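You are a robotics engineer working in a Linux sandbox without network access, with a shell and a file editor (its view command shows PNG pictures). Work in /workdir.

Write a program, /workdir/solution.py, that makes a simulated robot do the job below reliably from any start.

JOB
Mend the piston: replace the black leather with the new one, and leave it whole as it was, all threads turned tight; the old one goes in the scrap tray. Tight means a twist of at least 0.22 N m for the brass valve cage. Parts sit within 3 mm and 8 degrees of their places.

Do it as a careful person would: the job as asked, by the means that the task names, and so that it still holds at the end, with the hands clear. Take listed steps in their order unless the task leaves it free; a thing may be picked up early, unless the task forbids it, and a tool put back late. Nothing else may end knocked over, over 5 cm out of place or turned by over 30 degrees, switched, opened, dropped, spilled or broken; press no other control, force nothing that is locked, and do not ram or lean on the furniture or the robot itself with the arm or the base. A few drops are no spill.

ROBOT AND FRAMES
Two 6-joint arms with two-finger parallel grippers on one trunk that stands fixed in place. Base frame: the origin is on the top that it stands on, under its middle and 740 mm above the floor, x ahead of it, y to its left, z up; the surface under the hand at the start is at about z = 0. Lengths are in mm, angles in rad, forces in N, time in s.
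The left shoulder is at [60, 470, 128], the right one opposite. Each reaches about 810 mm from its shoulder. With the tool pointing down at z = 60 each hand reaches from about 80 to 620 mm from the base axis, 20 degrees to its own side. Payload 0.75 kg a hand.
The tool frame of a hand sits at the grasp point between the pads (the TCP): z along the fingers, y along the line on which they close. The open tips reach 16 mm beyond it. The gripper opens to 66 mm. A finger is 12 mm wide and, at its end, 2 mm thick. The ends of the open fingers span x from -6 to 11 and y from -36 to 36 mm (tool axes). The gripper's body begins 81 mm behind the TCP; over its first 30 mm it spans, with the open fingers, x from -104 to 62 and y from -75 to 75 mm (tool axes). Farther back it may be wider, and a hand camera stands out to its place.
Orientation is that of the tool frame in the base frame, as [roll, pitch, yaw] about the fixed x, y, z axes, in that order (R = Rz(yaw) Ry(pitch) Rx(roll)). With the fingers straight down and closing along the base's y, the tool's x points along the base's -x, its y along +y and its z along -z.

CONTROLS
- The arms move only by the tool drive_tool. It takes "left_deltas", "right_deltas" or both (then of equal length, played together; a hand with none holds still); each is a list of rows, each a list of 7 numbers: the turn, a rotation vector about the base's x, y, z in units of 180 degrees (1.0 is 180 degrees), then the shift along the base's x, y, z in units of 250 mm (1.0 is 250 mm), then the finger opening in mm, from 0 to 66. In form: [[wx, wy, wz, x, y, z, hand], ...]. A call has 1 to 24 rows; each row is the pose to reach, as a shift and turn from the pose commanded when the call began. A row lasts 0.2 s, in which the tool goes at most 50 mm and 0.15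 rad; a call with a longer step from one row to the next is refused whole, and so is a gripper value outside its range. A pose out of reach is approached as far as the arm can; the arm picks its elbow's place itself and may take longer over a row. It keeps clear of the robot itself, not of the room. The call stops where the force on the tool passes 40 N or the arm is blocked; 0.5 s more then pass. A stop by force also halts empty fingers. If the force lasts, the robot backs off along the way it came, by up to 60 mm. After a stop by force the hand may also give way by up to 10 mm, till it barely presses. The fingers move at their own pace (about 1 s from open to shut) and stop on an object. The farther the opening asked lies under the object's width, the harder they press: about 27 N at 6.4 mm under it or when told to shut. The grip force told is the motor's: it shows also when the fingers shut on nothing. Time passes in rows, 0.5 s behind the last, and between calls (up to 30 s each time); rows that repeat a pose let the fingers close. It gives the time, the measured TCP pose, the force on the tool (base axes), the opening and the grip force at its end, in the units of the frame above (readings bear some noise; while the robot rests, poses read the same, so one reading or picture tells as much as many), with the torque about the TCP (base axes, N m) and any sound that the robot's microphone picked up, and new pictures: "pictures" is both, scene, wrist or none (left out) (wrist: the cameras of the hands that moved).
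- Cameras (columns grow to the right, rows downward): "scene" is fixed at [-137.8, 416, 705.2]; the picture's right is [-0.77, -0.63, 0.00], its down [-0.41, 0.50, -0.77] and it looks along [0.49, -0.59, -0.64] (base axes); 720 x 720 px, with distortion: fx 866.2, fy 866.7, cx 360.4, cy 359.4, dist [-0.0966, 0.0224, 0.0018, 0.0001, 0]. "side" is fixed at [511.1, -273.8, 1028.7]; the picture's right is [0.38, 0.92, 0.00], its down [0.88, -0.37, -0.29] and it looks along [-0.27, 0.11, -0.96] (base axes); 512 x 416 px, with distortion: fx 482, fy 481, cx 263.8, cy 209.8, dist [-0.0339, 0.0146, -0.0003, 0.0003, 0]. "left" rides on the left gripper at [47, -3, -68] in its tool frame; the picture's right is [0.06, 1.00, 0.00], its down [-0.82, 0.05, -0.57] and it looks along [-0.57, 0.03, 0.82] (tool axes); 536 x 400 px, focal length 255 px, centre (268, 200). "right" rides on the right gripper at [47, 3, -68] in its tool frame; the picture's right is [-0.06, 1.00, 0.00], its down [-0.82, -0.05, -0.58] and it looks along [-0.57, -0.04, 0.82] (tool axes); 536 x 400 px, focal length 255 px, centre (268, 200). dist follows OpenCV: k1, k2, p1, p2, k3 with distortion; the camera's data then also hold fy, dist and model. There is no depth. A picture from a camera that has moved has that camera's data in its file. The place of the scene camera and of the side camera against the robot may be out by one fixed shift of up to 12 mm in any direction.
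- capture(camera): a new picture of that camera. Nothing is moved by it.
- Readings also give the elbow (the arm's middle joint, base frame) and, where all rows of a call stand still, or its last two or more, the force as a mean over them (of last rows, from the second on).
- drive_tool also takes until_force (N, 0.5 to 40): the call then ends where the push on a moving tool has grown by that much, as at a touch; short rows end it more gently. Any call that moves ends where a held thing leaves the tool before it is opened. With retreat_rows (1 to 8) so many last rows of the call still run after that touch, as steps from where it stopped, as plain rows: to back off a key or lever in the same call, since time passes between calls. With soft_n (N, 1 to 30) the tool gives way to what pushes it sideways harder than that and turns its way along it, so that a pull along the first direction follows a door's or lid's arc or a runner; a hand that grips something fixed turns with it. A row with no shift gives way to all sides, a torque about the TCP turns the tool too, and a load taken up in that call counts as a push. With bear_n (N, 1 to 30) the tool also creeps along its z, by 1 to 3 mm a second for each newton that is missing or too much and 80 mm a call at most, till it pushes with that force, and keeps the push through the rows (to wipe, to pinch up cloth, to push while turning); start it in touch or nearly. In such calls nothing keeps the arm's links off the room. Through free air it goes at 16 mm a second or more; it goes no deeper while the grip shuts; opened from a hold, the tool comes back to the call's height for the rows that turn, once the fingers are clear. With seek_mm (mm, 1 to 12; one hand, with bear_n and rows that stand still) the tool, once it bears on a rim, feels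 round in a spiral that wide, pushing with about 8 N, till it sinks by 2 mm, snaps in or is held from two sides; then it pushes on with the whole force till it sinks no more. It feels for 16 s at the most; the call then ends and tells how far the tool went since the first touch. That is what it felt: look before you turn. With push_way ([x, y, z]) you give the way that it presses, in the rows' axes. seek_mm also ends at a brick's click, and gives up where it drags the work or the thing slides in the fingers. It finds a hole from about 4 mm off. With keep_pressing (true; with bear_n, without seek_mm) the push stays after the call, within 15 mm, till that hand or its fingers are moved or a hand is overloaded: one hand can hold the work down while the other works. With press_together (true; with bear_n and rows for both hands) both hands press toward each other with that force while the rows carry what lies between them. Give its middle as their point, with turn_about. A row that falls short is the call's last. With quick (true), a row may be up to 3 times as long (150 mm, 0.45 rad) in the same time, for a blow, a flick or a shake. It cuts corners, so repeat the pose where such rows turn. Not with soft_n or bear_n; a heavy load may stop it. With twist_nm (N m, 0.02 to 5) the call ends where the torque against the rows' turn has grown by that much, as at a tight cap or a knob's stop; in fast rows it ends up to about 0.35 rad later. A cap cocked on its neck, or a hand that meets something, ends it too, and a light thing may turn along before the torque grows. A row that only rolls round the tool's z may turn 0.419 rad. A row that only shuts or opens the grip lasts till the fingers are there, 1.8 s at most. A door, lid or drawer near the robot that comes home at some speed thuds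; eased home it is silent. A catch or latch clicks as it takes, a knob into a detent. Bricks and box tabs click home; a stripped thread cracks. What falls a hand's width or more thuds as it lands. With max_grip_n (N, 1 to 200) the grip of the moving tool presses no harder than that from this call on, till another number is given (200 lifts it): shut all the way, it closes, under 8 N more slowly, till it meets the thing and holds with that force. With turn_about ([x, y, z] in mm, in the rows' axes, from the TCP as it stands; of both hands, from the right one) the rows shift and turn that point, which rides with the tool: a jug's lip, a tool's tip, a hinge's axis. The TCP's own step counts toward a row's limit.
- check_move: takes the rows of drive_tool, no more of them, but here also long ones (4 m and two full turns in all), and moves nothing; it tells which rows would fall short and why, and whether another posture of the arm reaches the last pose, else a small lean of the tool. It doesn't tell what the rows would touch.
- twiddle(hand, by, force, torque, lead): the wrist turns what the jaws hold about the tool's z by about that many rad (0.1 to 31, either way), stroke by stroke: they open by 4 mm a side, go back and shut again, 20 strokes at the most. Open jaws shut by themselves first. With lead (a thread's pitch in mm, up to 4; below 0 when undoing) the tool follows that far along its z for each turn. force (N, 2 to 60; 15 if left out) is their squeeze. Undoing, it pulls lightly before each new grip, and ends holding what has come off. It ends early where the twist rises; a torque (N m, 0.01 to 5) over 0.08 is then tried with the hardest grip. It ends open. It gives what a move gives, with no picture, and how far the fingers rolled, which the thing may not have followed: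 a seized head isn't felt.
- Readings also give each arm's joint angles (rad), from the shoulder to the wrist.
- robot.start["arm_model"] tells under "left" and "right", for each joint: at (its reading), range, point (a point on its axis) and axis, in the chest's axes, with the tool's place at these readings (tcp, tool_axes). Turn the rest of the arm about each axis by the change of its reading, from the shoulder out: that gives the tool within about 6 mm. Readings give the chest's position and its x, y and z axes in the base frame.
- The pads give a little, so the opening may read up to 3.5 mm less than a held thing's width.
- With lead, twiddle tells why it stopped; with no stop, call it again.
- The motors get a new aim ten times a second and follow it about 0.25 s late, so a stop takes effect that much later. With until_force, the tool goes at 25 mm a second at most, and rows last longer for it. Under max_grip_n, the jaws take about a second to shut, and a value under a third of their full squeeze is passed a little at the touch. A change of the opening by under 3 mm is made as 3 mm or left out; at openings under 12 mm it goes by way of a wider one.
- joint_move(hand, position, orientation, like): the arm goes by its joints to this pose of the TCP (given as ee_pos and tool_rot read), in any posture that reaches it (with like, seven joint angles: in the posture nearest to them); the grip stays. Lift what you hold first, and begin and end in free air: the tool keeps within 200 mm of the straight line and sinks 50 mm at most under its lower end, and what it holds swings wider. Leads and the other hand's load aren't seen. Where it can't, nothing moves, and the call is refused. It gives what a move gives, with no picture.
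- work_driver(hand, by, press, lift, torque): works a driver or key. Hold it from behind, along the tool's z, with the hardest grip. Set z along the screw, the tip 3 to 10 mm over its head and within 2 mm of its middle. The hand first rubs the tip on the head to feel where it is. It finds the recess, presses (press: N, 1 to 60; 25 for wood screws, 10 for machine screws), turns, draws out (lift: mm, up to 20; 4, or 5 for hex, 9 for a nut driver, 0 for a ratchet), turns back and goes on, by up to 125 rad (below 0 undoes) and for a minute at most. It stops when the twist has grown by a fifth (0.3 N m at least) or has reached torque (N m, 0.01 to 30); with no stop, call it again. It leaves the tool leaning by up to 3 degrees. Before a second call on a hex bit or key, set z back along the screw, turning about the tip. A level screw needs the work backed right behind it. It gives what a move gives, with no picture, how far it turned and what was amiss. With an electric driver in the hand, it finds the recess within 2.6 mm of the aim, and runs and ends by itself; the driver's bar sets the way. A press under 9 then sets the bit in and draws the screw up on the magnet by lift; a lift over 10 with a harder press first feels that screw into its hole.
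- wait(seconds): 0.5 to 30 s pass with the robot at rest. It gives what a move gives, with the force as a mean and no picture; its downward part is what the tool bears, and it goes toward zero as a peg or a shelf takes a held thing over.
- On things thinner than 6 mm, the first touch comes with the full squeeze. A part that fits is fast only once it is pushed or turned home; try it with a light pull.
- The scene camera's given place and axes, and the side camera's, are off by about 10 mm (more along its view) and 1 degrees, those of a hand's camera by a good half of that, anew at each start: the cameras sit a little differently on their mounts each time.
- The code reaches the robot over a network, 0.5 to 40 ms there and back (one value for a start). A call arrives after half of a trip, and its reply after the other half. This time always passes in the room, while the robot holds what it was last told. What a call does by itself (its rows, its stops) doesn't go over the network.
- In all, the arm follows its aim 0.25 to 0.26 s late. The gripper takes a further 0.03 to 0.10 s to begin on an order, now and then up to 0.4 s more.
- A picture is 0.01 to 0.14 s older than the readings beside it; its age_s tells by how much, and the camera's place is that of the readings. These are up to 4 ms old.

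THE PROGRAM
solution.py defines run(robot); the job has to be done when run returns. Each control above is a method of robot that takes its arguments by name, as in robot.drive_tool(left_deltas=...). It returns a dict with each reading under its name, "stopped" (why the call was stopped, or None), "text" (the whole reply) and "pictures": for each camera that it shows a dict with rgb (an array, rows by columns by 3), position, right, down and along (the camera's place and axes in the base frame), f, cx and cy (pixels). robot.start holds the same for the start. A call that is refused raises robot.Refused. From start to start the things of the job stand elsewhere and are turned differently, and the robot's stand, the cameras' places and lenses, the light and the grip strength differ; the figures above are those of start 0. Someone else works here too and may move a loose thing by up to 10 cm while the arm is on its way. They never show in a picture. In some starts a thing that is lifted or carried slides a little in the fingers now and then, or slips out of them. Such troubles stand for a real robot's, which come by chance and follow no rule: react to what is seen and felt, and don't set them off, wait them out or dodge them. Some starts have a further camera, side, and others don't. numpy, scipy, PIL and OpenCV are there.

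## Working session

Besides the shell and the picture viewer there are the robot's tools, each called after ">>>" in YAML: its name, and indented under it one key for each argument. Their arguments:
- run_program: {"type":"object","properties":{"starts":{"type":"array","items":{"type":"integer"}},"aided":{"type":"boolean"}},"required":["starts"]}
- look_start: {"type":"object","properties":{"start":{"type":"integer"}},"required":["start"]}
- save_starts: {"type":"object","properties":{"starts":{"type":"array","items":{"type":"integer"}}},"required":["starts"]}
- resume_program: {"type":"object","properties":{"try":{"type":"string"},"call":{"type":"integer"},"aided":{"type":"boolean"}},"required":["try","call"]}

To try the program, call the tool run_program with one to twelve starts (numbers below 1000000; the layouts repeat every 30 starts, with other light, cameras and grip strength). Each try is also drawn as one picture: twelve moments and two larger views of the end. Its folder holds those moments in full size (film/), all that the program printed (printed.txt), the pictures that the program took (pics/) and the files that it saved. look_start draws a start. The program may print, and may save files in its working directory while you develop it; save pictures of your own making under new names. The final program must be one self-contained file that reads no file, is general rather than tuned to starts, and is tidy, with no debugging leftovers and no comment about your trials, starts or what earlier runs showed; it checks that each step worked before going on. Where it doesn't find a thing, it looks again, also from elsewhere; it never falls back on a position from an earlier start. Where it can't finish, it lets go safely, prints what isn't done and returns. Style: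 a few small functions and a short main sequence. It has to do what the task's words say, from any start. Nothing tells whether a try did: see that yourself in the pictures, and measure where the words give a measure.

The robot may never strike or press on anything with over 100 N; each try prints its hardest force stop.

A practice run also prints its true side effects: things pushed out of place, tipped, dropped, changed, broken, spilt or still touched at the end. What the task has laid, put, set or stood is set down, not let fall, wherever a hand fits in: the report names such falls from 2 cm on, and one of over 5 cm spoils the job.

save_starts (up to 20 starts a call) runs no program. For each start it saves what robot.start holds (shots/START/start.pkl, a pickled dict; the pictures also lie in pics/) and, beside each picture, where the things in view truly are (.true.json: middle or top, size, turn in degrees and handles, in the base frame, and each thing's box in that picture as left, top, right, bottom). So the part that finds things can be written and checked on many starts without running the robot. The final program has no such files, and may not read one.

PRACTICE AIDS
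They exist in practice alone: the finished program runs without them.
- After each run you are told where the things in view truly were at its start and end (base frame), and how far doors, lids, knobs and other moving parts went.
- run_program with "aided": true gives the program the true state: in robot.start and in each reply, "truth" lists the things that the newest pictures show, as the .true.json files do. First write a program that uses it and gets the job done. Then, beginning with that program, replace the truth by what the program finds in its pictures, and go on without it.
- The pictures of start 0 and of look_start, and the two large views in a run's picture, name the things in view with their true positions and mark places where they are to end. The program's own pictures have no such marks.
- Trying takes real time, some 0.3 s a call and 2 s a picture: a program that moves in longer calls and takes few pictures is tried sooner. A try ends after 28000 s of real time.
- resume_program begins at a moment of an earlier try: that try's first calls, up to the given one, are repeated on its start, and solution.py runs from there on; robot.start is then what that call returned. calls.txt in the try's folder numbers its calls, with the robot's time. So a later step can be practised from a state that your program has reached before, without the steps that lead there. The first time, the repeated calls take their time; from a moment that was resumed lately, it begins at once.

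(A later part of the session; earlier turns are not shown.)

```bash
cd /workdir && cat mk.sh && wc -l src/*.py dev/*.py && cat src/a_geo.py src/b_parts.py
```

```text
#!/bin/bash
cd /workdir; cat src/a_geo.py src/b_parts.py src/c_arm.py src/d_job.py src/e_run.py "$@" > solution.py; python3 -m py_compile solution.py
   274 src/a_geo.py
    72 src/b_parts.py
   188 src/c_arm.py
   513 src/d_job.py
    15 src/e_run.py
    24 dev/blk.py
    37 dev/blk2.py
    18 dev/cal.py
    37 dev/cal1.py
    58 dev/cal2.py
    16 dev/cal3.py
    19 dev/cal4.py
   114 dev/dbg.py
    24 dev/e1.py
    18 dev/e2.py
    23 dev/e3.py
    32 dev/e4.py
    23 dev/e5.py
    29 dev/e6.py
    21 dev/fing.py
    35 dev/fing2.py
    43 dev/fric.py
    66 dev/geo.py
    52 dev/lib0.py
    10 dev/mv.py
    23 dev/off.py
     8 dev/sh.py
    15 dev/sheet.py
    14 dev/t1.py
    12 dev/t10.py
    12 dev/t11.py
    13 dev/t12.py
     9 dev/t1b.py
    12 dev/t2.py
    11 dev/t3.py
    16 dev/t4.py
    15 dev/t5.py
     7 dev/t6.py
    10 dev/t7.py
    12 dev/t8.py
    11 dev/t9.py
    34 dev/x1.py
     8 dev/x2.py
    12 dev/x3.py
    14 dev/x4.py
     9 dev/x5.py
  2038 total
"""Mends the piston: takes it apart, swaps the black leather for the new one, builds it up and tightens it.

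Things are found by laying their outlines on the edges in the hand cameras' pictures, so each place
is known in the readings of the arm that handles it. The right arm does the mending and the left
one takes the old leather to the tray. After a failed step the part is looked for and the step is tried again.
"""
import cv2
import numpy as np
from scipy.spatial import cKDTree
from scipy.spatial.transform import Rotation


class Trouble(Exception):
    """A step that could not be done."""


# ---------------------------------------------------------------- poses (4 x 4, mm and rad)

def frame(place=(0, 0, 0), turn=(0, 0, 0)):
    pose = np.eye(4)
    pose[:3, :3], pose[:3, 3] = Rotation.from_rotvec(turn).as_matrix(), place
    return pose


def up(z):
    return frame((0, 0, z))


def spin(angle):
    return frame(turn=(0, 0, angle))


def tip(angle):
    return frame(turn=(0, angle, 0))


def inv(pose):
    return np.linalg.inv(pose)


def apply(pose, points):
    return np.asarray(points, float) @ pose[:3, :3].T + pose[:3, 3]


def gap(a, b):
    """Shift and turn, in base axes, that lead from pose a to pose b."""
    return np.r_[b[:3, 3] - a[:3, 3], Rotation.from_matrix(b[:3, :3] @ a[:3, :3].T).as_rotvec()]


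def moved(pose, step):
    new = frame(turn=step[3:]) @ pose
    new[:3, 3] = pose[:3, 3] + step[:3]
    return new


def tilt_of(pose):
    return np.arccos(np.clip(pose[2, 2], -1, 1))


def heading_of(pose):
    return np.arctan2(-pose[0, 1], pose[1, 1])


def level(pose):
    """The same place and axis, without any turn about that axis."""
    axis = np.cross([0, 0, 1], pose[:3, 2])
    return frame(pose[:3, 3], axis * tilt_of(pose) / (size(axis) + 1e-12))


def grid(*axes):
    return np.stack(np.meshgrid(*axes), -1).reshape(-1, len(axes)).astype(float)


def span(reach, step):
    return step * np.arange(-(reach // step), reach // step + 1)


size = np.linalg.norm
HERE, DOWN = np.eye(4), np.diag([-1., 1., -1., 1.])


# ---------------------------------------------------------------- shapes, known by their edges

def line(a, b, step=2.5):
    """Points along a straight edge, each with the edge's direction."""
    a, b = np.array(a, float), np.array(b, float)
    count = max(2, int(size(b - a) / step))
    share = (np.arange(count)[:, None] + .5) / count
    return np.c_[a + (b - a) * share, np.tile((b - a) / size(b - a), (count, 1))]


def loop(corners, z, step=2.5):
    return np.vstack([line((*corners[i - 1], z), (*corners[i], z), step) for i in range(len(corners))])


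def circle(radius, z):
    a = np.linspace(0, 2 * np.pi, int(16 + 1.6 * radius), endpoint=False)
    return np.c_[radius * np.cos(a), radius * np.sin(a), z + 0 * a, -np.sin(a), np.cos(a), 0 * a]


class Shape:
    """A round body given by its profile (radius, z), with the rims, walls and lines that show."""

    def __init__(self, profile=(), rims=(), walls=(), lines=(), radius=np.hypot):
        self.walls, self.radius = list(walls), radius
        self.fixed = np.vstack([circle(*rim) for rim in rims] + list(lines))
        self.solid = np.zeros((600, 300), np.uint8)
        if len(profile):
            cv2.fillPoly(self.solid, [np.round(np.array(profile) * 4).astype(np.int32)], 1)
            self.solid = cv2.erode(self.solid, np.ones((5, 5), np.uint8))
        self.middle = np.array([0, 0, self.fixed[:, 2].mean()])

    def edges(self, eye):
        """The edges that show from the point eye."""
        edges = [self.fixed]
        far, way = np.hypot(*eye[:2]), np.arctan2(eye[1], eye[0])
        for radius, low, high in self.walls:
            if far > radius + 2:
                for a in way + np.array([-1, 1]) * np.arccos(radius / far):
                    x, y = radius * np.cos(a), radius * np.sin(a)
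                    edges.append(line((x, y, low), (x, y, high)))
        edges = np.vstack(edges)
        return edges[~self.hides(edges[:, :3], eye)]

    def hides(self, points, eye):
        rays = (eye - points) / size(eye - points, axis=1)[:, None]
        path = points[:, None] + rays[:, None] * np.arange(1., 170, 1.2)[:, None]
        radius = np.minimum(self.radius(path[..., 0], path[..., 1]) * 4, 299).astype(int)
        height = np.clip(path[..., 2] * 4, -1, 599).astype(int)
        return self.solid[height, radius].any(axis=1)


# ---------------------------------------------------------------- pictures

class View:
    """A hand camera's picture, with the camera's pose and what the fingers cover."""

    def __init__(self, picture, camera, covered=None):
        self.image = cv2.GaussianBlur(picture["rgb"].astype(np.float32), (0, 0), .7)
        self.focus, self.centre = picture["f"], np.array([picture["cx"], picture["cy"]]) - .5
        self.camera, self.eye = camera, camera[:3, 3]
        self.free = np.zeros(self.image.shape[:2], np.float32)
        self.free[4:-4, 4:-4] = 1
        for outline in covered or ():
            cv2.fillPoly(self.free, [np.round(outline).astype(np.int32)], 0)

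    def pixels(self, points):
        local = (points - self.eye) @ self.camera[:3, :3]
        return self.focus * local[..., :2] / np.maximum(local[..., 2:], 1) + self.centre

    def on_level(self, pixels, z):
        rays = np.c_[(pixels - self.centre) / self.focus, np.ones(len(pixels))] @ self.camera[:3, :3].T
        return self.eye + rays * (z - self.eye[2]) / np.minimum(rays[:, 2:], -.05)

    def at(self, pixels, image=None):
        image = self.image if image is None else image
        flat = np.resize(pixels.astype(np.float32), (-(-pixels.size // 2048), 1024, 2))
        values = cv2.remap(image, flat, None, cv2.INTER_LINEAR, borderMode=cv2.BORDER_REPLICATE)
        values = values.reshape(-1, *image.shape[2:])[:pixels.size // 2]
        return values.reshape(*pixels.shape[:-1], *image.shape[2:])

    def hull(self, pixels):
        """A mask of the convex area round these pixels."""
        corners = cv2.convexHull(np.round(np.clip(pixels, -3000, 3000)).astype(np.int32))
        return cv2.fillConvexPoly(np.zeros_like(self.free), corners, 1)

    def share(self, mask, points, shifts):
        """For each shift, the share of the points that it brings onto the mask."""
        return self.at(self.pixels(points + shifts[:, None]), mask).mean(axis=1) if len(shifts) else np.zeros(0)

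    def stands_out(self, mask, points):
        """How much more the mask fills the outline of these points than a band round it."""
        pixels = self.pixels(points)
        inside, edge, band = (self.hull(pixels.mean(axis=0) * (1 - k) + k * pixels) * self.free for k in (1, 1.1, 1.4))
        return (mask * inside).sum() / (inside.sum() + 1) - (mask * (band - edge)).sum() / ((band - edge).sum() + 1)

    def outline(self, points, ways):
        """Where edge points fall in the picture, and the edge's normal there."""
        pixels = self.pixels(points)
        along = self.pixels(points + .1 * ways) - pixels
        return pixels, along[..., ::-1] * [-1, 1] / (size(along, axis=-1, keepdims=True) + 1e-9)

    def nearest_edge(self, pixels, normals, reach):
        """Distance along each normal to the likeliest edge, and how clear that edge is."""
        steps = np.arange(-reach - 1, reach + 1.1, .5)
        across = pixels[:, None] + steps[:, None] * normals[:, None]
        along = (normals[:, ::-1] * [1, -1])[:, None]
        shade = sum(self.at(across + k * along) for k in (-1, 0, 1)) / 3
        slope = size((shade[:, 2:] - shade[:, :-2]) / (shade.mean(axis=1, keepdims=True) + 25), axis=2)
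        left, mid, right, steps = slope[:, :-2], slope[:, 1:-1], slope[:, 2:], steps[2:-2]
        merit = (mid >= left) * (mid >= right) * np.minimum(mid, .25) * np.exp(-(steps / reach) ** 2)
        best = np.arange(len(pixels)), merit.argmax(axis=1)
        left, mid, right = left[best], mid[best], right[best]
        clear = np.clip(mid / .12, 0, 1) * (merit[best] > .01)
        return steps[best[1]] + np.clip(.25 * (left - right) / np.minimum(left - 2 * mid + right, -1e-6), -1, 1), clear


def visible(view, parts, pose, others=()):
    """Edges of parts [(shape, place in the pose's frame)] that neither they nor others hide."""
    bodies = [(shape, inv(pose @ place)) for shape, place in parts] + [(s, inv(p)) for s, p in others]
    found = []
    for index, (shape, place) in enumerate(parts):
        edges = shape.edges(apply(bodies[index][1], view.eye))
        edges = np.c_[apply(place, edges[:, :3]), edges[:, 3:] @ place[:3, :3].T]
        for other, back in bodies[:index] + bodies[index + 1:]:
            edges = edges[~other.hides(apply(back @ pose, edges[:, :3]), apply(back, view.eye))]
        found.append(edges)
    return np.vstack(found)


def likely(view, parts, poses, shifts, others=(), count=5):
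    """Of the poses, each shifted by each shift, a few unlike ones whose edges meet most contrast."""
    if not len(shifts):
        return []
    scores = []
    for pose in poses:
        edges = visible(view, parts, pose, others)
        edges = edges[::1 + len(edges) // 130]
        points, ways = apply(pose, edges[:, :3]), edges[:, 3:] @ pose[:3, :3].T
        for some in np.array_split(shifts, 1 + len(shifts) // 3000):
            pixels, normals = view.outline(points + some[:, None], ways)
            one, two = view.at(pixels + 2 * normals), view.at(pixels - 2 * normals)
            free = view.at(pixels, view.free)
            contrast = np.minimum(size((one - two) / (one + two + 50), axis=2), .2)
            scores.append((contrast * free).sum(axis=1) / np.maximum(free.sum(axis=1), .7 * len(edges) + 1e-9))
    marks = np.vstack([apply(place, shape.fixed[::9, :3]) for shape, place in parts])
    chosen, images = [], []
    for index in np.argsort(-np.concatenate(scores))[:400]:
        pose = frame(shifts[index % len(shifts)]) @ poses[index // len(shifts)]
        image = view.pixels(apply(pose, marks))
        if len(chosen) < count and all(size(image - other, axis=1).mean() > 4 for other in images):
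            chosen.append(pose)
            images.append(image)
    return chosen


def fit(views, parts, guess, spread, others=(), reaches=(6, 4, 3, 2, 2)):
    """Pose that lays the parts' edges on those in the pictures, and the share that match.

    spread is how far the guess may be out: sideways, in height, in tilt and in turn.
    """
    pivot = frame(np.mean([apply(place, shape.middle) for shape, place in parts], axis=0))
    stiffness = np.diag((.6 / np.array(spread, float)[[0, 0, 1, 2, 2, 3]]) ** 2)
    state, pose = np.zeros(6), guess
    for reach in reaches:
        slopes, misses, clears = [], [], []
        for view in views:
            edges = visible(view, parts, pose, others)
            points = apply(pose, edges[:, :3])
            pixels, normals = view.outline(points, edges[:, 3:] @ pose[:3, :3].T)
            seen = view.at(pixels, view.free) > .9
            if seen.sum() < 12:
                return guess, 0.
            miss, clear = view.nearest_edge(pixels[seen], normals[seen], reach)
            slope = np.transpose([((view.pixels(points + .01 * axis) - pixels) * normals).sum(axis=1) * 100
                                  for axis in guess[:3, :3].T])
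            lever = (points - apply(pose, pivot[:3, 3])) @ guess[:3, :3]
            slopes.append(np.c_[slope, np.cross(lever, slope)][seen])
            misses.append(miss)
            clears.append(clear)
        slope, miss, clear = np.vstack(slopes), np.concatenate(misses), np.concatenate(clears)
        step = np.zeros(6)
        for width in reach * np.array([1, .6, .4, .3, .25, .25]):
            weighted = slope.T * clear / (1 + ((miss - slope @ step) / width) ** 2) ** 2
            step = np.linalg.solve(weighted @ slope + stiffness, weighted @ miss - stiffness @ state)
        state += step
        pose = guess @ pivot @ frame(state[:3], state[3:]) @ inv(pivot)
    return pose, float(np.mean(clear * np.exp(-(miss - slope @ step) ** 2)))


def search(view, parts, poses, shifts, spread, others=(), count=5):
    """The best fit that starts from one of the likely poses, and its share of matching edges."""
    fits = [fit([view], parts, pose, spread, others) for pose in likely(view, parts, poses, shifts, others, count)]
    return max(fits, key=lambda result: result[1], default=(None, 0.))


# ---------------------------------------------------------------- the things of the job (mm)

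def rounded(x, y, radius=0.):
    """Corners of a rectangle of half sides x and y."""
    turns = np.linspace(0, np.pi / 2, 3) if radius else [0]
    return [(sx * (x - radius) + radius * np.cos(a + k * np.pi / 2), sy * (y - radius) + radius * np.sin(a + k * np.pi / 2))
            for k, (sx, sy) in enumerate([(1, 1), (-1, 1), (-1, -1), (1, -1)]) for a in turns]


HEXAGON = [(18.15 * np.cos(a), 18.15 * np.sin(a)) for a in np.arange(6) * np.pi / 3]
CUP = [(14.7, 0), (26, 0), (28, 4), (28, 18), (26, 18), (24, 4), (14.7, 4)]

BLOCK = Shape([(0, 0), (60, 0), (60, 29), (0, 29)], lines=[loop(rounded(44.8, 60), 29, 4), loop(rounded(45, 60), 0, 4)],
              radius=lambda x, y: np.maximum(abs(x) * 4 / 3, abs(y)))
STEM = Shape([(0, 33), (26, 33), (26, 38), (14, 38), (14, 104), (12.5, 106), (0, 106)],
             rims=[(26, 38), (14, 38)], walls=[(14, 40, 104)])
POPPET = Shape([(0, 0), (12.5, 0), (12.5, 5.5), (5, 5.5), (6.2, 20), (4.8, 21.7), (0, 21.7)],
               rims=[(12.4, 0), (12.5, 3.1), (12.5, 5.3), (6.2, 20.1), (4.8, 21.7)])
LEATHER = Shape(CUP, rims=[(28, 18), (26.1, 18), (14.7, 4), (14.7, 0), (28, 3.9)])
WORN = Shape(CUP, rims=[(27.7, 17.5), (14.7, 4), (14.7, 0), (28, 3.5)])
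RING = Shape([(14.6, 0), (22.5, 0), (22.5, 25), (21.4, 26), (15.4, 26), (14.6, 25)],
             rims=[(22.5, 24.9), (21.4, 26), (14.5, 25.1), (15.3, 26), (14.9, 0), (22.5, .8)], walls=[(22.5, 1, 25)])
CAGE = Shape([(14.5, 0), (22.5, 0), (22.5, 37), (14.5, 37), (14.5, 65), (21.6, 65), (21.6, 69), (16.5, 69),
              (16.5, 89), (0, 89), (0, 60), (14.5, 60)],
             rims=[(5.8, 89), (21.6, 68.9), (21.6, 65), (22.4, 37.3), (22.5, .5)], walls=[(22.5, 1, 37)],
             lines=[loop(HEXAGON, 89, 2)] + [line((*corner, 70), (*corner, 88)) for corner in HEXAGON])
TRAY = Shape(lines=[loop(rounded(70, 55, 12), 30, 5)])


POPPET_SEAT, STEM_TOP, CAGE_TOP = 106., 128., 170.
LEAFLET_LEAN = .35


class Part:
    """A loose part: its look, its seat on the piston, how it is gripped, and its pose on the table."""

    def __init__(self, name, shape, colour, seat, grip, waist, widths, squeeze, has_top=True):
        self.name, self.shape, self.colour, self.seat, self.has_top = name, shape, colour, seat, has_top
        self.grip, self.waist, self.widths, self.squeeze = grip, waist, widths, squeeze
        self.pose = None

    def fits(self, opening):
        return self.widths[0] < opening < self.widths[1]

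    def resting(self, tilt):
        """Its pose when it touches level ground with its top tipped that far ahead."""
        pose = tip(tilt) @ up(-self.waist)
        return up(-apply(pose, self.shape.fixed[:, :3])[:, 2].min()) @ pose

    def in_hand(self, slant=0.):
        """Its pose in the tool frame, gripped from above or, at a slant to its axis, by the waist."""
        if not slant:
            return inv(frame((0 if self.shape is CAGE else 2, 0, self.grip)) @ DOWN)
        return inv(up(self.waist) @ tip(-slant) @ DOWN @ frame((-3, 0, min(self.waist - 20, -2))))


def box(*sides, step=15):
    """Points that fill a box with these (least, greatest) x, y and z."""
    return grid(*(np.linspace(low, high, 1 + int(np.ceil((high - low) / step))) for low, high in sides))


def post(x, y, radius, height):
    return np.vstack([circle(radius, z)[::2, :3] + [x, y, 0] for z in np.linspace(0, height, 2 + height // 12)])


HAND = np.vstack([box((-6, 10), (-38, 38), (0, 16)), box((-25, 15), (-58, 58), (-25, -25)),
                  box((-35, 25), (-78, 78), (-50, -50)), box((25, 85), (-35, 35), (-45, -45)),
                  box((-104, 62), (-75, 75), (-81, -81), step=22), box((-104, 85), (-75, 75), (-140, -140), step=40)])
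BLOCK_BULK = np.vstack([box((-45, 45), (-60, 60), (5, 29), step=8), box((-12, 12), (-85, 85), (0, 5), step=8)])
TRAY_BULK = box((-85, 85), (-70, 70), (0, 35))
```

```bash
cd /workdir && cat src/c_arm.py src/e_run.py dev/dbg.py dev/x1.py
```

```text
# ---------------------------------------------------------------- an arm with its hand and camera

JOINTS = [0, 1, 3, 4, 5, 6]
OPEN = 66.


def finger_lines(width, side, margin=0.):
    """Corners of a finger's outline in the tool frame: inner edge, tip, outer edge."""
    y = side * (width / 2 - margin)
    back, front = np.array([-1.7 - margin, y, 16 + margin]), np.array([8.3 + margin, y, 16 + margin])
    outer = front + [0, side * (1.55 + 2 * margin), 0]
    return back + 70 * np.array([-.354, side * .096, -1]), back, front, outer, outer + 28 * np.array([.2, side * .44, -1])


class Arm:
    def __init__(self, robot, side):
        self.robot, self.side = robot, side
        model, chest = robot.start["arm_model"][side], np.array(robot.start["chest position"])
        self.zero, self.limits = np.array(model["at"])[JOINTS], np.array(model["range"])[JOINTS]
        self.pivots, self.axes = np.array(model["point"])[JOINTS] + chest, np.array(model["axis"])[JOINTS]
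        self.tool = frame(model["tcp"] + chest, Rotation.from_matrix(np.transpose(model["tool_axes"])).as_rotvec())
        self.read(robot.start)
        self.aim, self.goal, self.opening, self.held = self.pose, self.pose, OPEN, None
        self.shoulder = self.pivots[0, :2]
        self.sag, self.way, self.drag = np.zeros(6), np.zeros(3), 7.
        sign = 1 if side == "right" else -1
        axes = [[-.0598 * sign, .9982, 0], [-.8167, -.0489 * sign, -.575], [-.574, -.0344 * sign, .8182]]
        self.mount = frame((47, 2.8 * sign, -68.1), Rotation.from_matrix(np.transpose(axes)).as_rotvec())

    def read(self, reply):
        self.pose = frame(reply[self.side + "_ee_pos"], Rotation.from_euler("xyz", reply[self.side + "_tool_rot"]).as_rotvec())
        self.joints = self.solve(self.pose, np.array(reply[self.side + "_joint angles"])[JOINTS])
        self.width, self.force, self.torque = (reply[self.side + key] for key in ("_grip_width", "_contact_force", "_torque"))
        self.reply = reply

    def forward(self, joints):
        """Tool pose at these joint angles, and its rate of change with each."""
        chain, pivots, axes = np.eye(4), [], []
        for pivot, axis, angle in zip(self.pivots, self.axes, joints - self.zero):
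            pivots.append(apply(chain, pivot))
            axes.append(chain[:3, :3] @ axis)
            link = frame(turn=axis * angle)
            link[:3, 3] = pivot - link[:3, :3] @ pivot
            chain = chain @ link
        pose = chain @ self.tool
        return pose, np.c_[np.cross(axes, pose[:3, 3] - np.array(pivots)), axes].T

    def solve(self, goal, joints):
        for _ in range(40):
            pose, rates = self.forward(joints)
            step = np.linalg.lstsq(rates, gap(pose, goal), rcond=None)[0]
            joints = joints + step * min(1, .3 / (abs(step).max() + 1e-9))
            if abs(step).max() < 1e-4:
                break
        return joints

    def bearing(self, place):
        """Direction from the shoulder to a place: the hand's heading there with the wrist in the middle."""
        return np.arctan2(*(place[:2] - self.shoulder)[::-1])

    def posture(self, goal):
        bearing = self.bearing(goal[:3, 3])
        roll = (bearing - np.arctan2(goal[1, 1], goal[0, 1]) + 1.5 * np.pi) % (2 * np.pi) - np.pi
        return self.solve(goal, np.array([bearing, .3, 1., 0, 1.6, roll]))

    def reaches(self, goal):
        """Whether the arm gets there within its limits, with elbow and wrist still bent."""
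        joints = self.posture(goal)
        inside = (joints > self.limits[:, 0] + .05) & (joints < self.limits[:, 1] - .05)
        return inside.all() and min(joints[[2, 4]]) > .48 and size(gap(self.forward(joints)[0], goal)) < 1

    def eased(self, goal):
        """The goal, with the fingers leaning outward as far as the arm needs to reach it."""
        across = spin(self.bearing(goal[:3, 3]))[:3, 1]
        for lean in np.arange(0, .9, .05):
            pose = moved(goal, np.r_[0, 0, 0, -lean * across])
            if self.reaches(pose):
                return pose
        raise Trouble("a place is out of reach")

    def drive(self, aims, **options):
        steps = [gap(self.aim, aim) for aim in aims]
        rows = [[*(step[3:] / np.pi).tolist(), *(step[:3] / 250).tolist(), float(self.opening)] for step in steps]
        self.read(self.robot.drive_tool(**{self.side + "_deltas": rows, "pictures": "none", **options}))
        self.aim = self.pose if self.reply["stopped"] else aims[-1]
        if self.reply["stopped"]:
            raise Trouble(self.reply["stopped"])
        if "out of reach" in self.reply["text"] or size(gap(self.pose, self.aim)[:3]) > 50:
            self.aim = moved(self.pose, self.sag)
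            raise Trouble("a move fell short")

    def led(self, pose, joints):
        """The command that brings the hand to rest at pose, against the arm's sag and friction."""
        friction = np.array([.0013, .004 + 1.2e-5 * size(pose[:2, 3] - self.shoulder), .0065])
        return moved(pose, self.sag + self.forward(joints)[1][:, :3] @ (self.way * friction))

    def move(self, goal, pace=30., gain=1.):
        """Goes straight to goal; that share of what is missed is added to the sag."""
        self.goal, start, first = goal, self.pose, self.joints
        step = gap(start, goal)
        last = self.posture(goal if size(step[3:]) > .012 else frame(step[:3]) @ start)
        last[:3] = np.where(((last - first)[:3] * self.way <= 0) & (abs(last - first)[:3] < .002), first[:3], last[:3])
        step = gap(start, self.forward(last)[0])
        count = int(1 + max(size(step[:3]) / pace, abs(last - first).max() / .08))
        joints, aims = first, []
        for share in np.arange(1, count + 1) / count:
            pose = self.forward(first + share * (last - first))[0]
            pose[:3, 3] = start[:3, 3] + share * step[:3]
            before, joints = joints, self.solve(pose, joints)
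            self.way = np.where(abs(joints - before)[:3] > .0019 / count, np.sign(joints - before)[:3], self.way)
            if not aims:
                slack = gap(self.aim, self.led(start, first))
                rows = int(1 + max(size(slack[:3]) / 40, size(slack[3:]) / .12))
                aims = [moved(self.aim, slack * row / rows) for row in range(1, rows + 1)]
            aims.append(self.led(pose, joints))
        for index in range(0, len(aims), 24):
            self.drive(aims[index:index + 24])
        self.sag = np.clip(self.sag + gain * gap(self.pose, pose), *np.outer([-1, 1], [25] * 3 + [.08] * 3))

    def settle(self, goal, within=1.5):
        """Moves till the hand is that near to goal."""
        for _ in range(4):
            self.move(goal, 16)
            miss = gap(self.pose, goal)
            if size(miss[:3]) < within and size(miss[3:]) < max(.015, within / 100):
                break

    def travel(self, goal, height, within=2.):
        """Up to a safe height, across, and down to goal."""
        if size(goal[:2, 3] - self.pose[:2, 3]) > 15 or size(gap(self.pose, goal)[3:]) > .3:
            for pose in (self.pose, goal):
                if pose[2, 3] < height - 5:
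                    self.move(self.eased(up(height - pose[2, 3]) @ pose))
        self.settle(self.eased(goal), within)

    def lower(self, goal, step, push=7.):
        """Goes on down from the last goal to this one in short steps; False where it meets that push."""
        back = gap(goal, self.goal)
        for share in np.linspace(1, 0, int(2 + size(back[:3]) / step))[1:]:
            sag = self.sag
            self.move(moved(goal, share * back), 4, .7)
            lag = self.pose[2, 3] - self.goal[2, 3]
            if lag > .8 and self.force[2] > self.drag + push * (1 if lag < 2.5 else .5):
                self.sag = sag
                self.move(self.pose, gain=0)
                return False
            if lag < 1:
                self.drag += .3 * (max(self.force[2], 3) - self.drag)
        return True

    def roll(self, angle, pace=.25):
        """Turns the hand about its own axis, anticlockwise from above, by the last joint alone."""
        count = int(1 + abs(angle) / pace)
        self.drive([self.aim @ spin(-angle * row / count) for row in range(1, count + 1)])

    def grip(self, opening, force=200):
        self.opening = opening
        self.drive([self.aim], max_grip_n=force)
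        return self.width

    def release(self, opening=OPEN):
        self.held = None
        self.grip(opening)

    def look(self):
        self.drive([self.aim], pictures="wrist")
        picture = self.reply["pictures"][self.side]
        lens = View(picture, self.mount)
        covered = []
        for side in (-1, 1):
            outline = lens.pixels(np.array(finger_lines(self.width, side, .9)))
            covered.append(np.vstack([outline, outline[-1] + [side * 600, 60], [outline[0, 0] + side * 600, 900]]))
        return View(picture, self.pose @ self.mount, covered)

    def calibrate(self, picture):
        """Finds how the camera sits on the hand from where the open fingers show."""
        lines = []
        for side in (-1, 1):
            root, back, front, outer, top = finger_lines(OPEN, side)
            lines += [line((root + back) / 2, back, 2), line(back, front, 1.2), line(outer, top, 1.5)]
        shifts = grid(span(16, .8), span(16, .8), span(32, 2)) @ self.mount[:3, :3].T
        pose, match = search(View(picture, self.mount), [(Shape(lines=lines), HERE)], [HERE], shifts,
                             (5, 5, .008, .008), count=8)
        if match > .8:
            self.mount = inv(pose) @ self.mount
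        return match > .8


def run(robot):
    job = Job(robot)
    steps = [(job.remove, job.right, part) for part in (job.cage, job.upper, job.ring, job.worn)]
    steps += [(job.mount, job.right, part) for part in (job.new, job.ring, job.upper, job.cage)]
    steps += [(job.scrap, job.left, job.worn)]
    try:
        job.survey()
        while steps:
            job.insist(*steps[0])
            steps.pop(0)
        print("The piston is mended and tight, and the black leather is in the scrap tray.")
    except (Trouble, robot.Refused) as trouble:
        print(f"Stopped: {trouble}. Not done:", ", ".join(f"{step.__name__} the {part.name}" for step, _, part in steps))

# ---- debug
import pickle, time, sys, os
np.set_printoptions(precision=2, suppress=True, linewidth=220)
DBG=dict(n=0,moves=[],views=[],snaps={})
os.makedirs('dbg',exist_ok=True)
_LOG=open('log.txt','w')
_print=print
def print(*a,**k): _print(*a,file=_LOG,flush=True)
def _who(d=2,n=3):
    out=[];f=sys._getframe(d)
    while f and len(out)<n:
        if not f.f_code.co_name.startswith(('<','w_','best','insist')): out.append(f.f_code.co_name)
        f=f.f_back
    return '<'.join(out)
def _ps(T): return 'None' if T is None else '%s tilt%s%s yaw %.0f'%(T[:3,3].round(1),np.degrees(T[:2,2]*np.sign(T[2,2])).round(1),' UP%.2f'%T[2,2] if abs(T[2,2])<.9 else ' inv' if T[2,2]<0 else '',np.degrees(np.arctan2(-T[0,1],T[1,1])))
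def _draw(view,parts,pose,others,tag):
    DBG['n']+=1
    im=cv2.resize(np.clip(view.image,0,255).astype(np.uint8),None,fx=2,fy=2,interpolation=cv2.INTER_CUBIC)
    if pose is not None:
        for u in view.pixels(apply(pose,visible(view,parts,pose,others)[:,:3])): cv2.circle(im,tuple(np.round(((np.clip(u,-999,999)+.5)*2-.5)*16).astype(int)),16,(0,255,255),-1,cv2.LINE_AA,4)
    cv2.putText(im,'%d %s'%(DBG['n'],tag),(5,790),0,.9,(255,255,0),2); cv2.imwrite('dbg/%03d.jpg'%DBG['n'],im[...,::-1],[1,85])
FITS=[]
_fit=fit
def w_fit(views,parts,guess,spread,others=(),**k):
    pose,m=_fit(views,parts,guess,spread,others,**k); FITS.append((pose,m,views[0],parts,others)); return pose,m
fit=w_fit
def _seeing(cls,name):
    f=getattr(cls,name)
    def w_(s,*a,**k):
        del FITS[:]; t=time.process_time(); r=None
        try: r=f(s,*a,**k); return r
        finally:
            if FITS:
                mine=[x for x in FITS if isinstance(r,tuple) and x[0] is r[0]] or FITS
                pose,m,view,parts,others=max(mine,key=lambda x:x[1]); _draw(view,parts,pose,others,'%s<%s %.2f'%(name,_who(),m))
                extra=''
                if name=='see_held': extra='held %s oval %.3f'%(_ps(a[0].held),1-parts[0][1][1,1])
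                if name=='see_on_stem': extra='h=%.1f'%(inv(s.piston)@pose)[2,3]
                if name=='spot': extra='stances '+str([round(max([x[1] for x in FITS if lo<x[0][2,2]<hi] or [0]),2) for lo,hi in ((.7,2),(-2,-.7),(-.7,.7))])
                print('  [%d/v%d]'%(DBG['n'],getattr(view,'no',-1)),name+'<'+_who(2,2),'m=%.2f'%m,_ps(pose),extra,'%.1fs'%(time.process_time()-t))
            else: print('  ',name,'nothing')
    setattr(cls,name,w_)
for _n in 'spot_piston spot_tray spot see_piston see_on_stem see_held'.split(): _seeing(Bench,_n)
_seeing(Arm,'calibrate')
_move=Arm.move
def w_move(s,goal,*a,**k):
    p0=s.pose
    try: return _move(s,goal,*a,**k)
    finally: DBG['moves'].append(dict(who=_who(),t=s.reply['time_s'],side=s.side,start=p0,goal=goal,pose=s.pose,F=s.force,T=s.torque,sag=s.sag.copy(),way=s.way.copy(),w=s.width,stop=s.reply['stopped'],truth=s.reply.get('truth')))
Arm.move=w_move
_look=Arm.look
def w_look(s):
    v=_look(s); v.no=len(DBG['views']); DBG['views'].append(dict(who=_who(),n=DBG['n']+1,call=CALLS[0],rgb=s.reply['pictures'][s.side]['rgb'],f=v.focus,camera=v.camera,free=v.free>0,pose=s.pose,width=s.width,side=s.side,truth=s.reply.get('truth'))); return v
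Arm.look=w_look
CALLS=[0]
_drive=Arm.drive
def w_drive(s,*a,**k):
    CALLS[0]+=1
    try: return _drive(s,*a,**k)
    finally:
        t=s.reply['text']
        if 'sound' in t or 'thud' in t or 'crack' in t: print('  SOUND',[l for l in t.split('\n') if 'sound' in l or 'thud' in l or 'crack' in l],_who(2,4))
        if 'out of reach' in t: print('  SHORT call',CALLS[0],[l for l in t.split('\n') if 'out of reach' in l],_who(2,4),_ps(s.pose),s.joints)
        if s.reply['stopped']: print('  STOPPED call',CALLS[0],s.reply['stopped'],_who(2,4),_ps(s.pose),s.force,s.width)
Arm.drive=w_drive
def _wrap(name):
    f=getattr(Job,name)
    def w_(s,*a,**k):
        if name in LOUD: snap(s); print('%s %s call %d t=%.0f'%(name,' '.join(x.name for x in a if isinstance(x,Part)),CALLS[0],max(s.right.reply['time_s'],s.left.reply['time_s'])))
        try: r=f(s,*a,**k)
        except Trouble as e:
            if not getattr(e,'told',0): print('  TROUBLE in',name,e); e.told=1
            raise
        if name=='close_on' and a[1].shape is not CAGE: print('  -> width',a[0].width)
        if name=='roomiest': print('  -> roomiest',_ps(r[0]),'crowding %.0f'%s.crowding(a[1],[r[0]])[0])
        if name=='set_down': print('  -> set down',_ps(a[1].pose),'over ground %.1f'%(inv(a[2])@a[1].pose)[2,3])
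        return r
    w_.__name__=name; setattr(Job,name,w_)
LOUD='survey remove mount scrap recover screw_on'.split(); TELL='close_on roomiest set_down draw_off'.split()
for _n in LOUD+TELL:
    if hasattr(Job,_n): _wrap(_n)
def dump():
    for v in DBG['views']: v['rgb']=cv2.imencode('.png',v['rgb'])[1]; v['free']=np.packbits(v['free'])
    pickle.dump(DBG,open('dbg.pkl','wb'))
_roll=Arm.roll
TW=[]
def w_roll(s,*a,**k):
    p=s.pose; _roll(s,*a,**k); g=gap(p,s.pose)
    if abs(a[0])>1: print('  roll %.2f got %.2f drift'%(a[0],g[5]),g[:3],'T',s.torque[2],'w',s.width)
    else:
        TW.append(s.torque[2])
        if a[0]>0: print('  twists',len(TW),TW[-12:]); del TW[:]
Arm.roll=w_roll
_lower=Arm.lower
def w_lower(s,*a,**k):
    r=_lower(s,*a,**k)
    if not r: print('  contact',_who(2,2),'z=%.1f'%s.pose[2,3],'goal z=%.1f'%a[0][2,3])
    return r
Arm.lower=w_lower
import copy,types
def snap(job):
    plain=lambda o:{k:copy.deepcopy(v) for k,v in o.__dict__.items() if isinstance(v,(np.ndarray,float,int,type(None),str,bool))}
    DBG['snaps'][CALLS[0]]=dict(job=plain(job),right=plain(job.right),left=plain(job.left),parts=[plain(p) for p in job.parts],stack=[job.parts.index(p) for p in job.stack],table={a.side:v for a,v in job.table.items()})
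def restore(robot,folder,call):
    job=Job(types.SimpleNamespace(start=pickle.load(open('/workdir/shots/0/start.pkl','rb'))))
    s=pickle.load(open(f'/workdir/runs/{folder}/dbg.pkl','rb'))['snaps'][call]
    job.__dict__.update(s['job']); job.stack=[job.parts[i] for i in s['stack']]; job.robot=robot; CALLS[0]=call
    job.table={getattr(job,k):v for k,v in s['table'].items()}
    for p,d in zip(job.parts,s['parts']): p.__dict__.update({k:v for k,v in d.items() if k in ('pose','seat')})
    for a in (job.right,job.left):
        a.__dict__.update(s[a.side]); a.robot=robot
        if robot: a.read(robot.start)
    return job

_run=run
START=int(os.getcwd().split('start')[-1])
def truth(a,name): return [(t['centre'],t['tilt']) for t in a.reply.get('truth') or [] if t['name']==name and 'centre' in t]
def lay(job,part,slant,tilt):
    """practice: grips a part at a slant and lays it down tilted"""
    a=job.right; real=job.grasp_for
    def g(arm,p):
        b=arm.bearing(p.pose[:3,3]); pose=level(p.pose)
        return job.roomiest(arm,p,[(4*abs(t),pose@spin(b+t)@inv(p.in_hand(slant)),p.in_hand(slant)) for t in span(2.5,.175)])
    job.grasp_for=g; job.pick_up(a,part); del job.grasp_for
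    st=part.resting(tilt); ground,heading=job.free_spot(a,part,a.held@inv(st))
    a.travel(hand_for(ground,heading,a.held@inv(st),25),job.safe(part)); job.see_held(a,part); job.set_down(a,part,ground,heading,st)
    print('LAID',CALLS[0]); snap(job); job.find(a,part,part.pose[:3,3]); print('TRUTH',truth(a,'brass valve cage' if part is job.cage else 'new leather'))
def flips(robot):
    job=Job(robot); job.survey(); a=job.right; part=job.new; rng=np.random.default_rng(START)
    for i in range(3):
        job.insist(lambda p: job.fetch(a,p),a,part)
        ground,heading=job.free_spot(a,part,a.held)
        a.travel(hand_for(ground,heading,a.held,rng.uniform(120,170))@tip(rng.uniform(.7,.9)),job.safe(part))
        last=a.pose[:3,3]; a.release(); print('DROPPED',i,'call',CALLS[0]); snap(job)
        job.find(a,part,last); print('TRUTH',truth(a,'new leather'))
def topple(robot):
    job=Job(robot); job.survey(); a=job.right; part=job.cage
    job.insist(job.remove,a,part)
    for i in range(2):
        lay(job,part,.7,1.4)
        job.insist(lambda p: job.fetch(a,p),a,part); print('FETCHED'); job.park(a,part)
def run(robot):
    import traceback
    try: MODES.get(START,_run)(robot)
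    except Exception: print(traceback.format_exc())
    finally: dump(); _print(open('log.txt').read()[-150:])
MODES={4:flips,19:flips,28:topple,2:topple}
```

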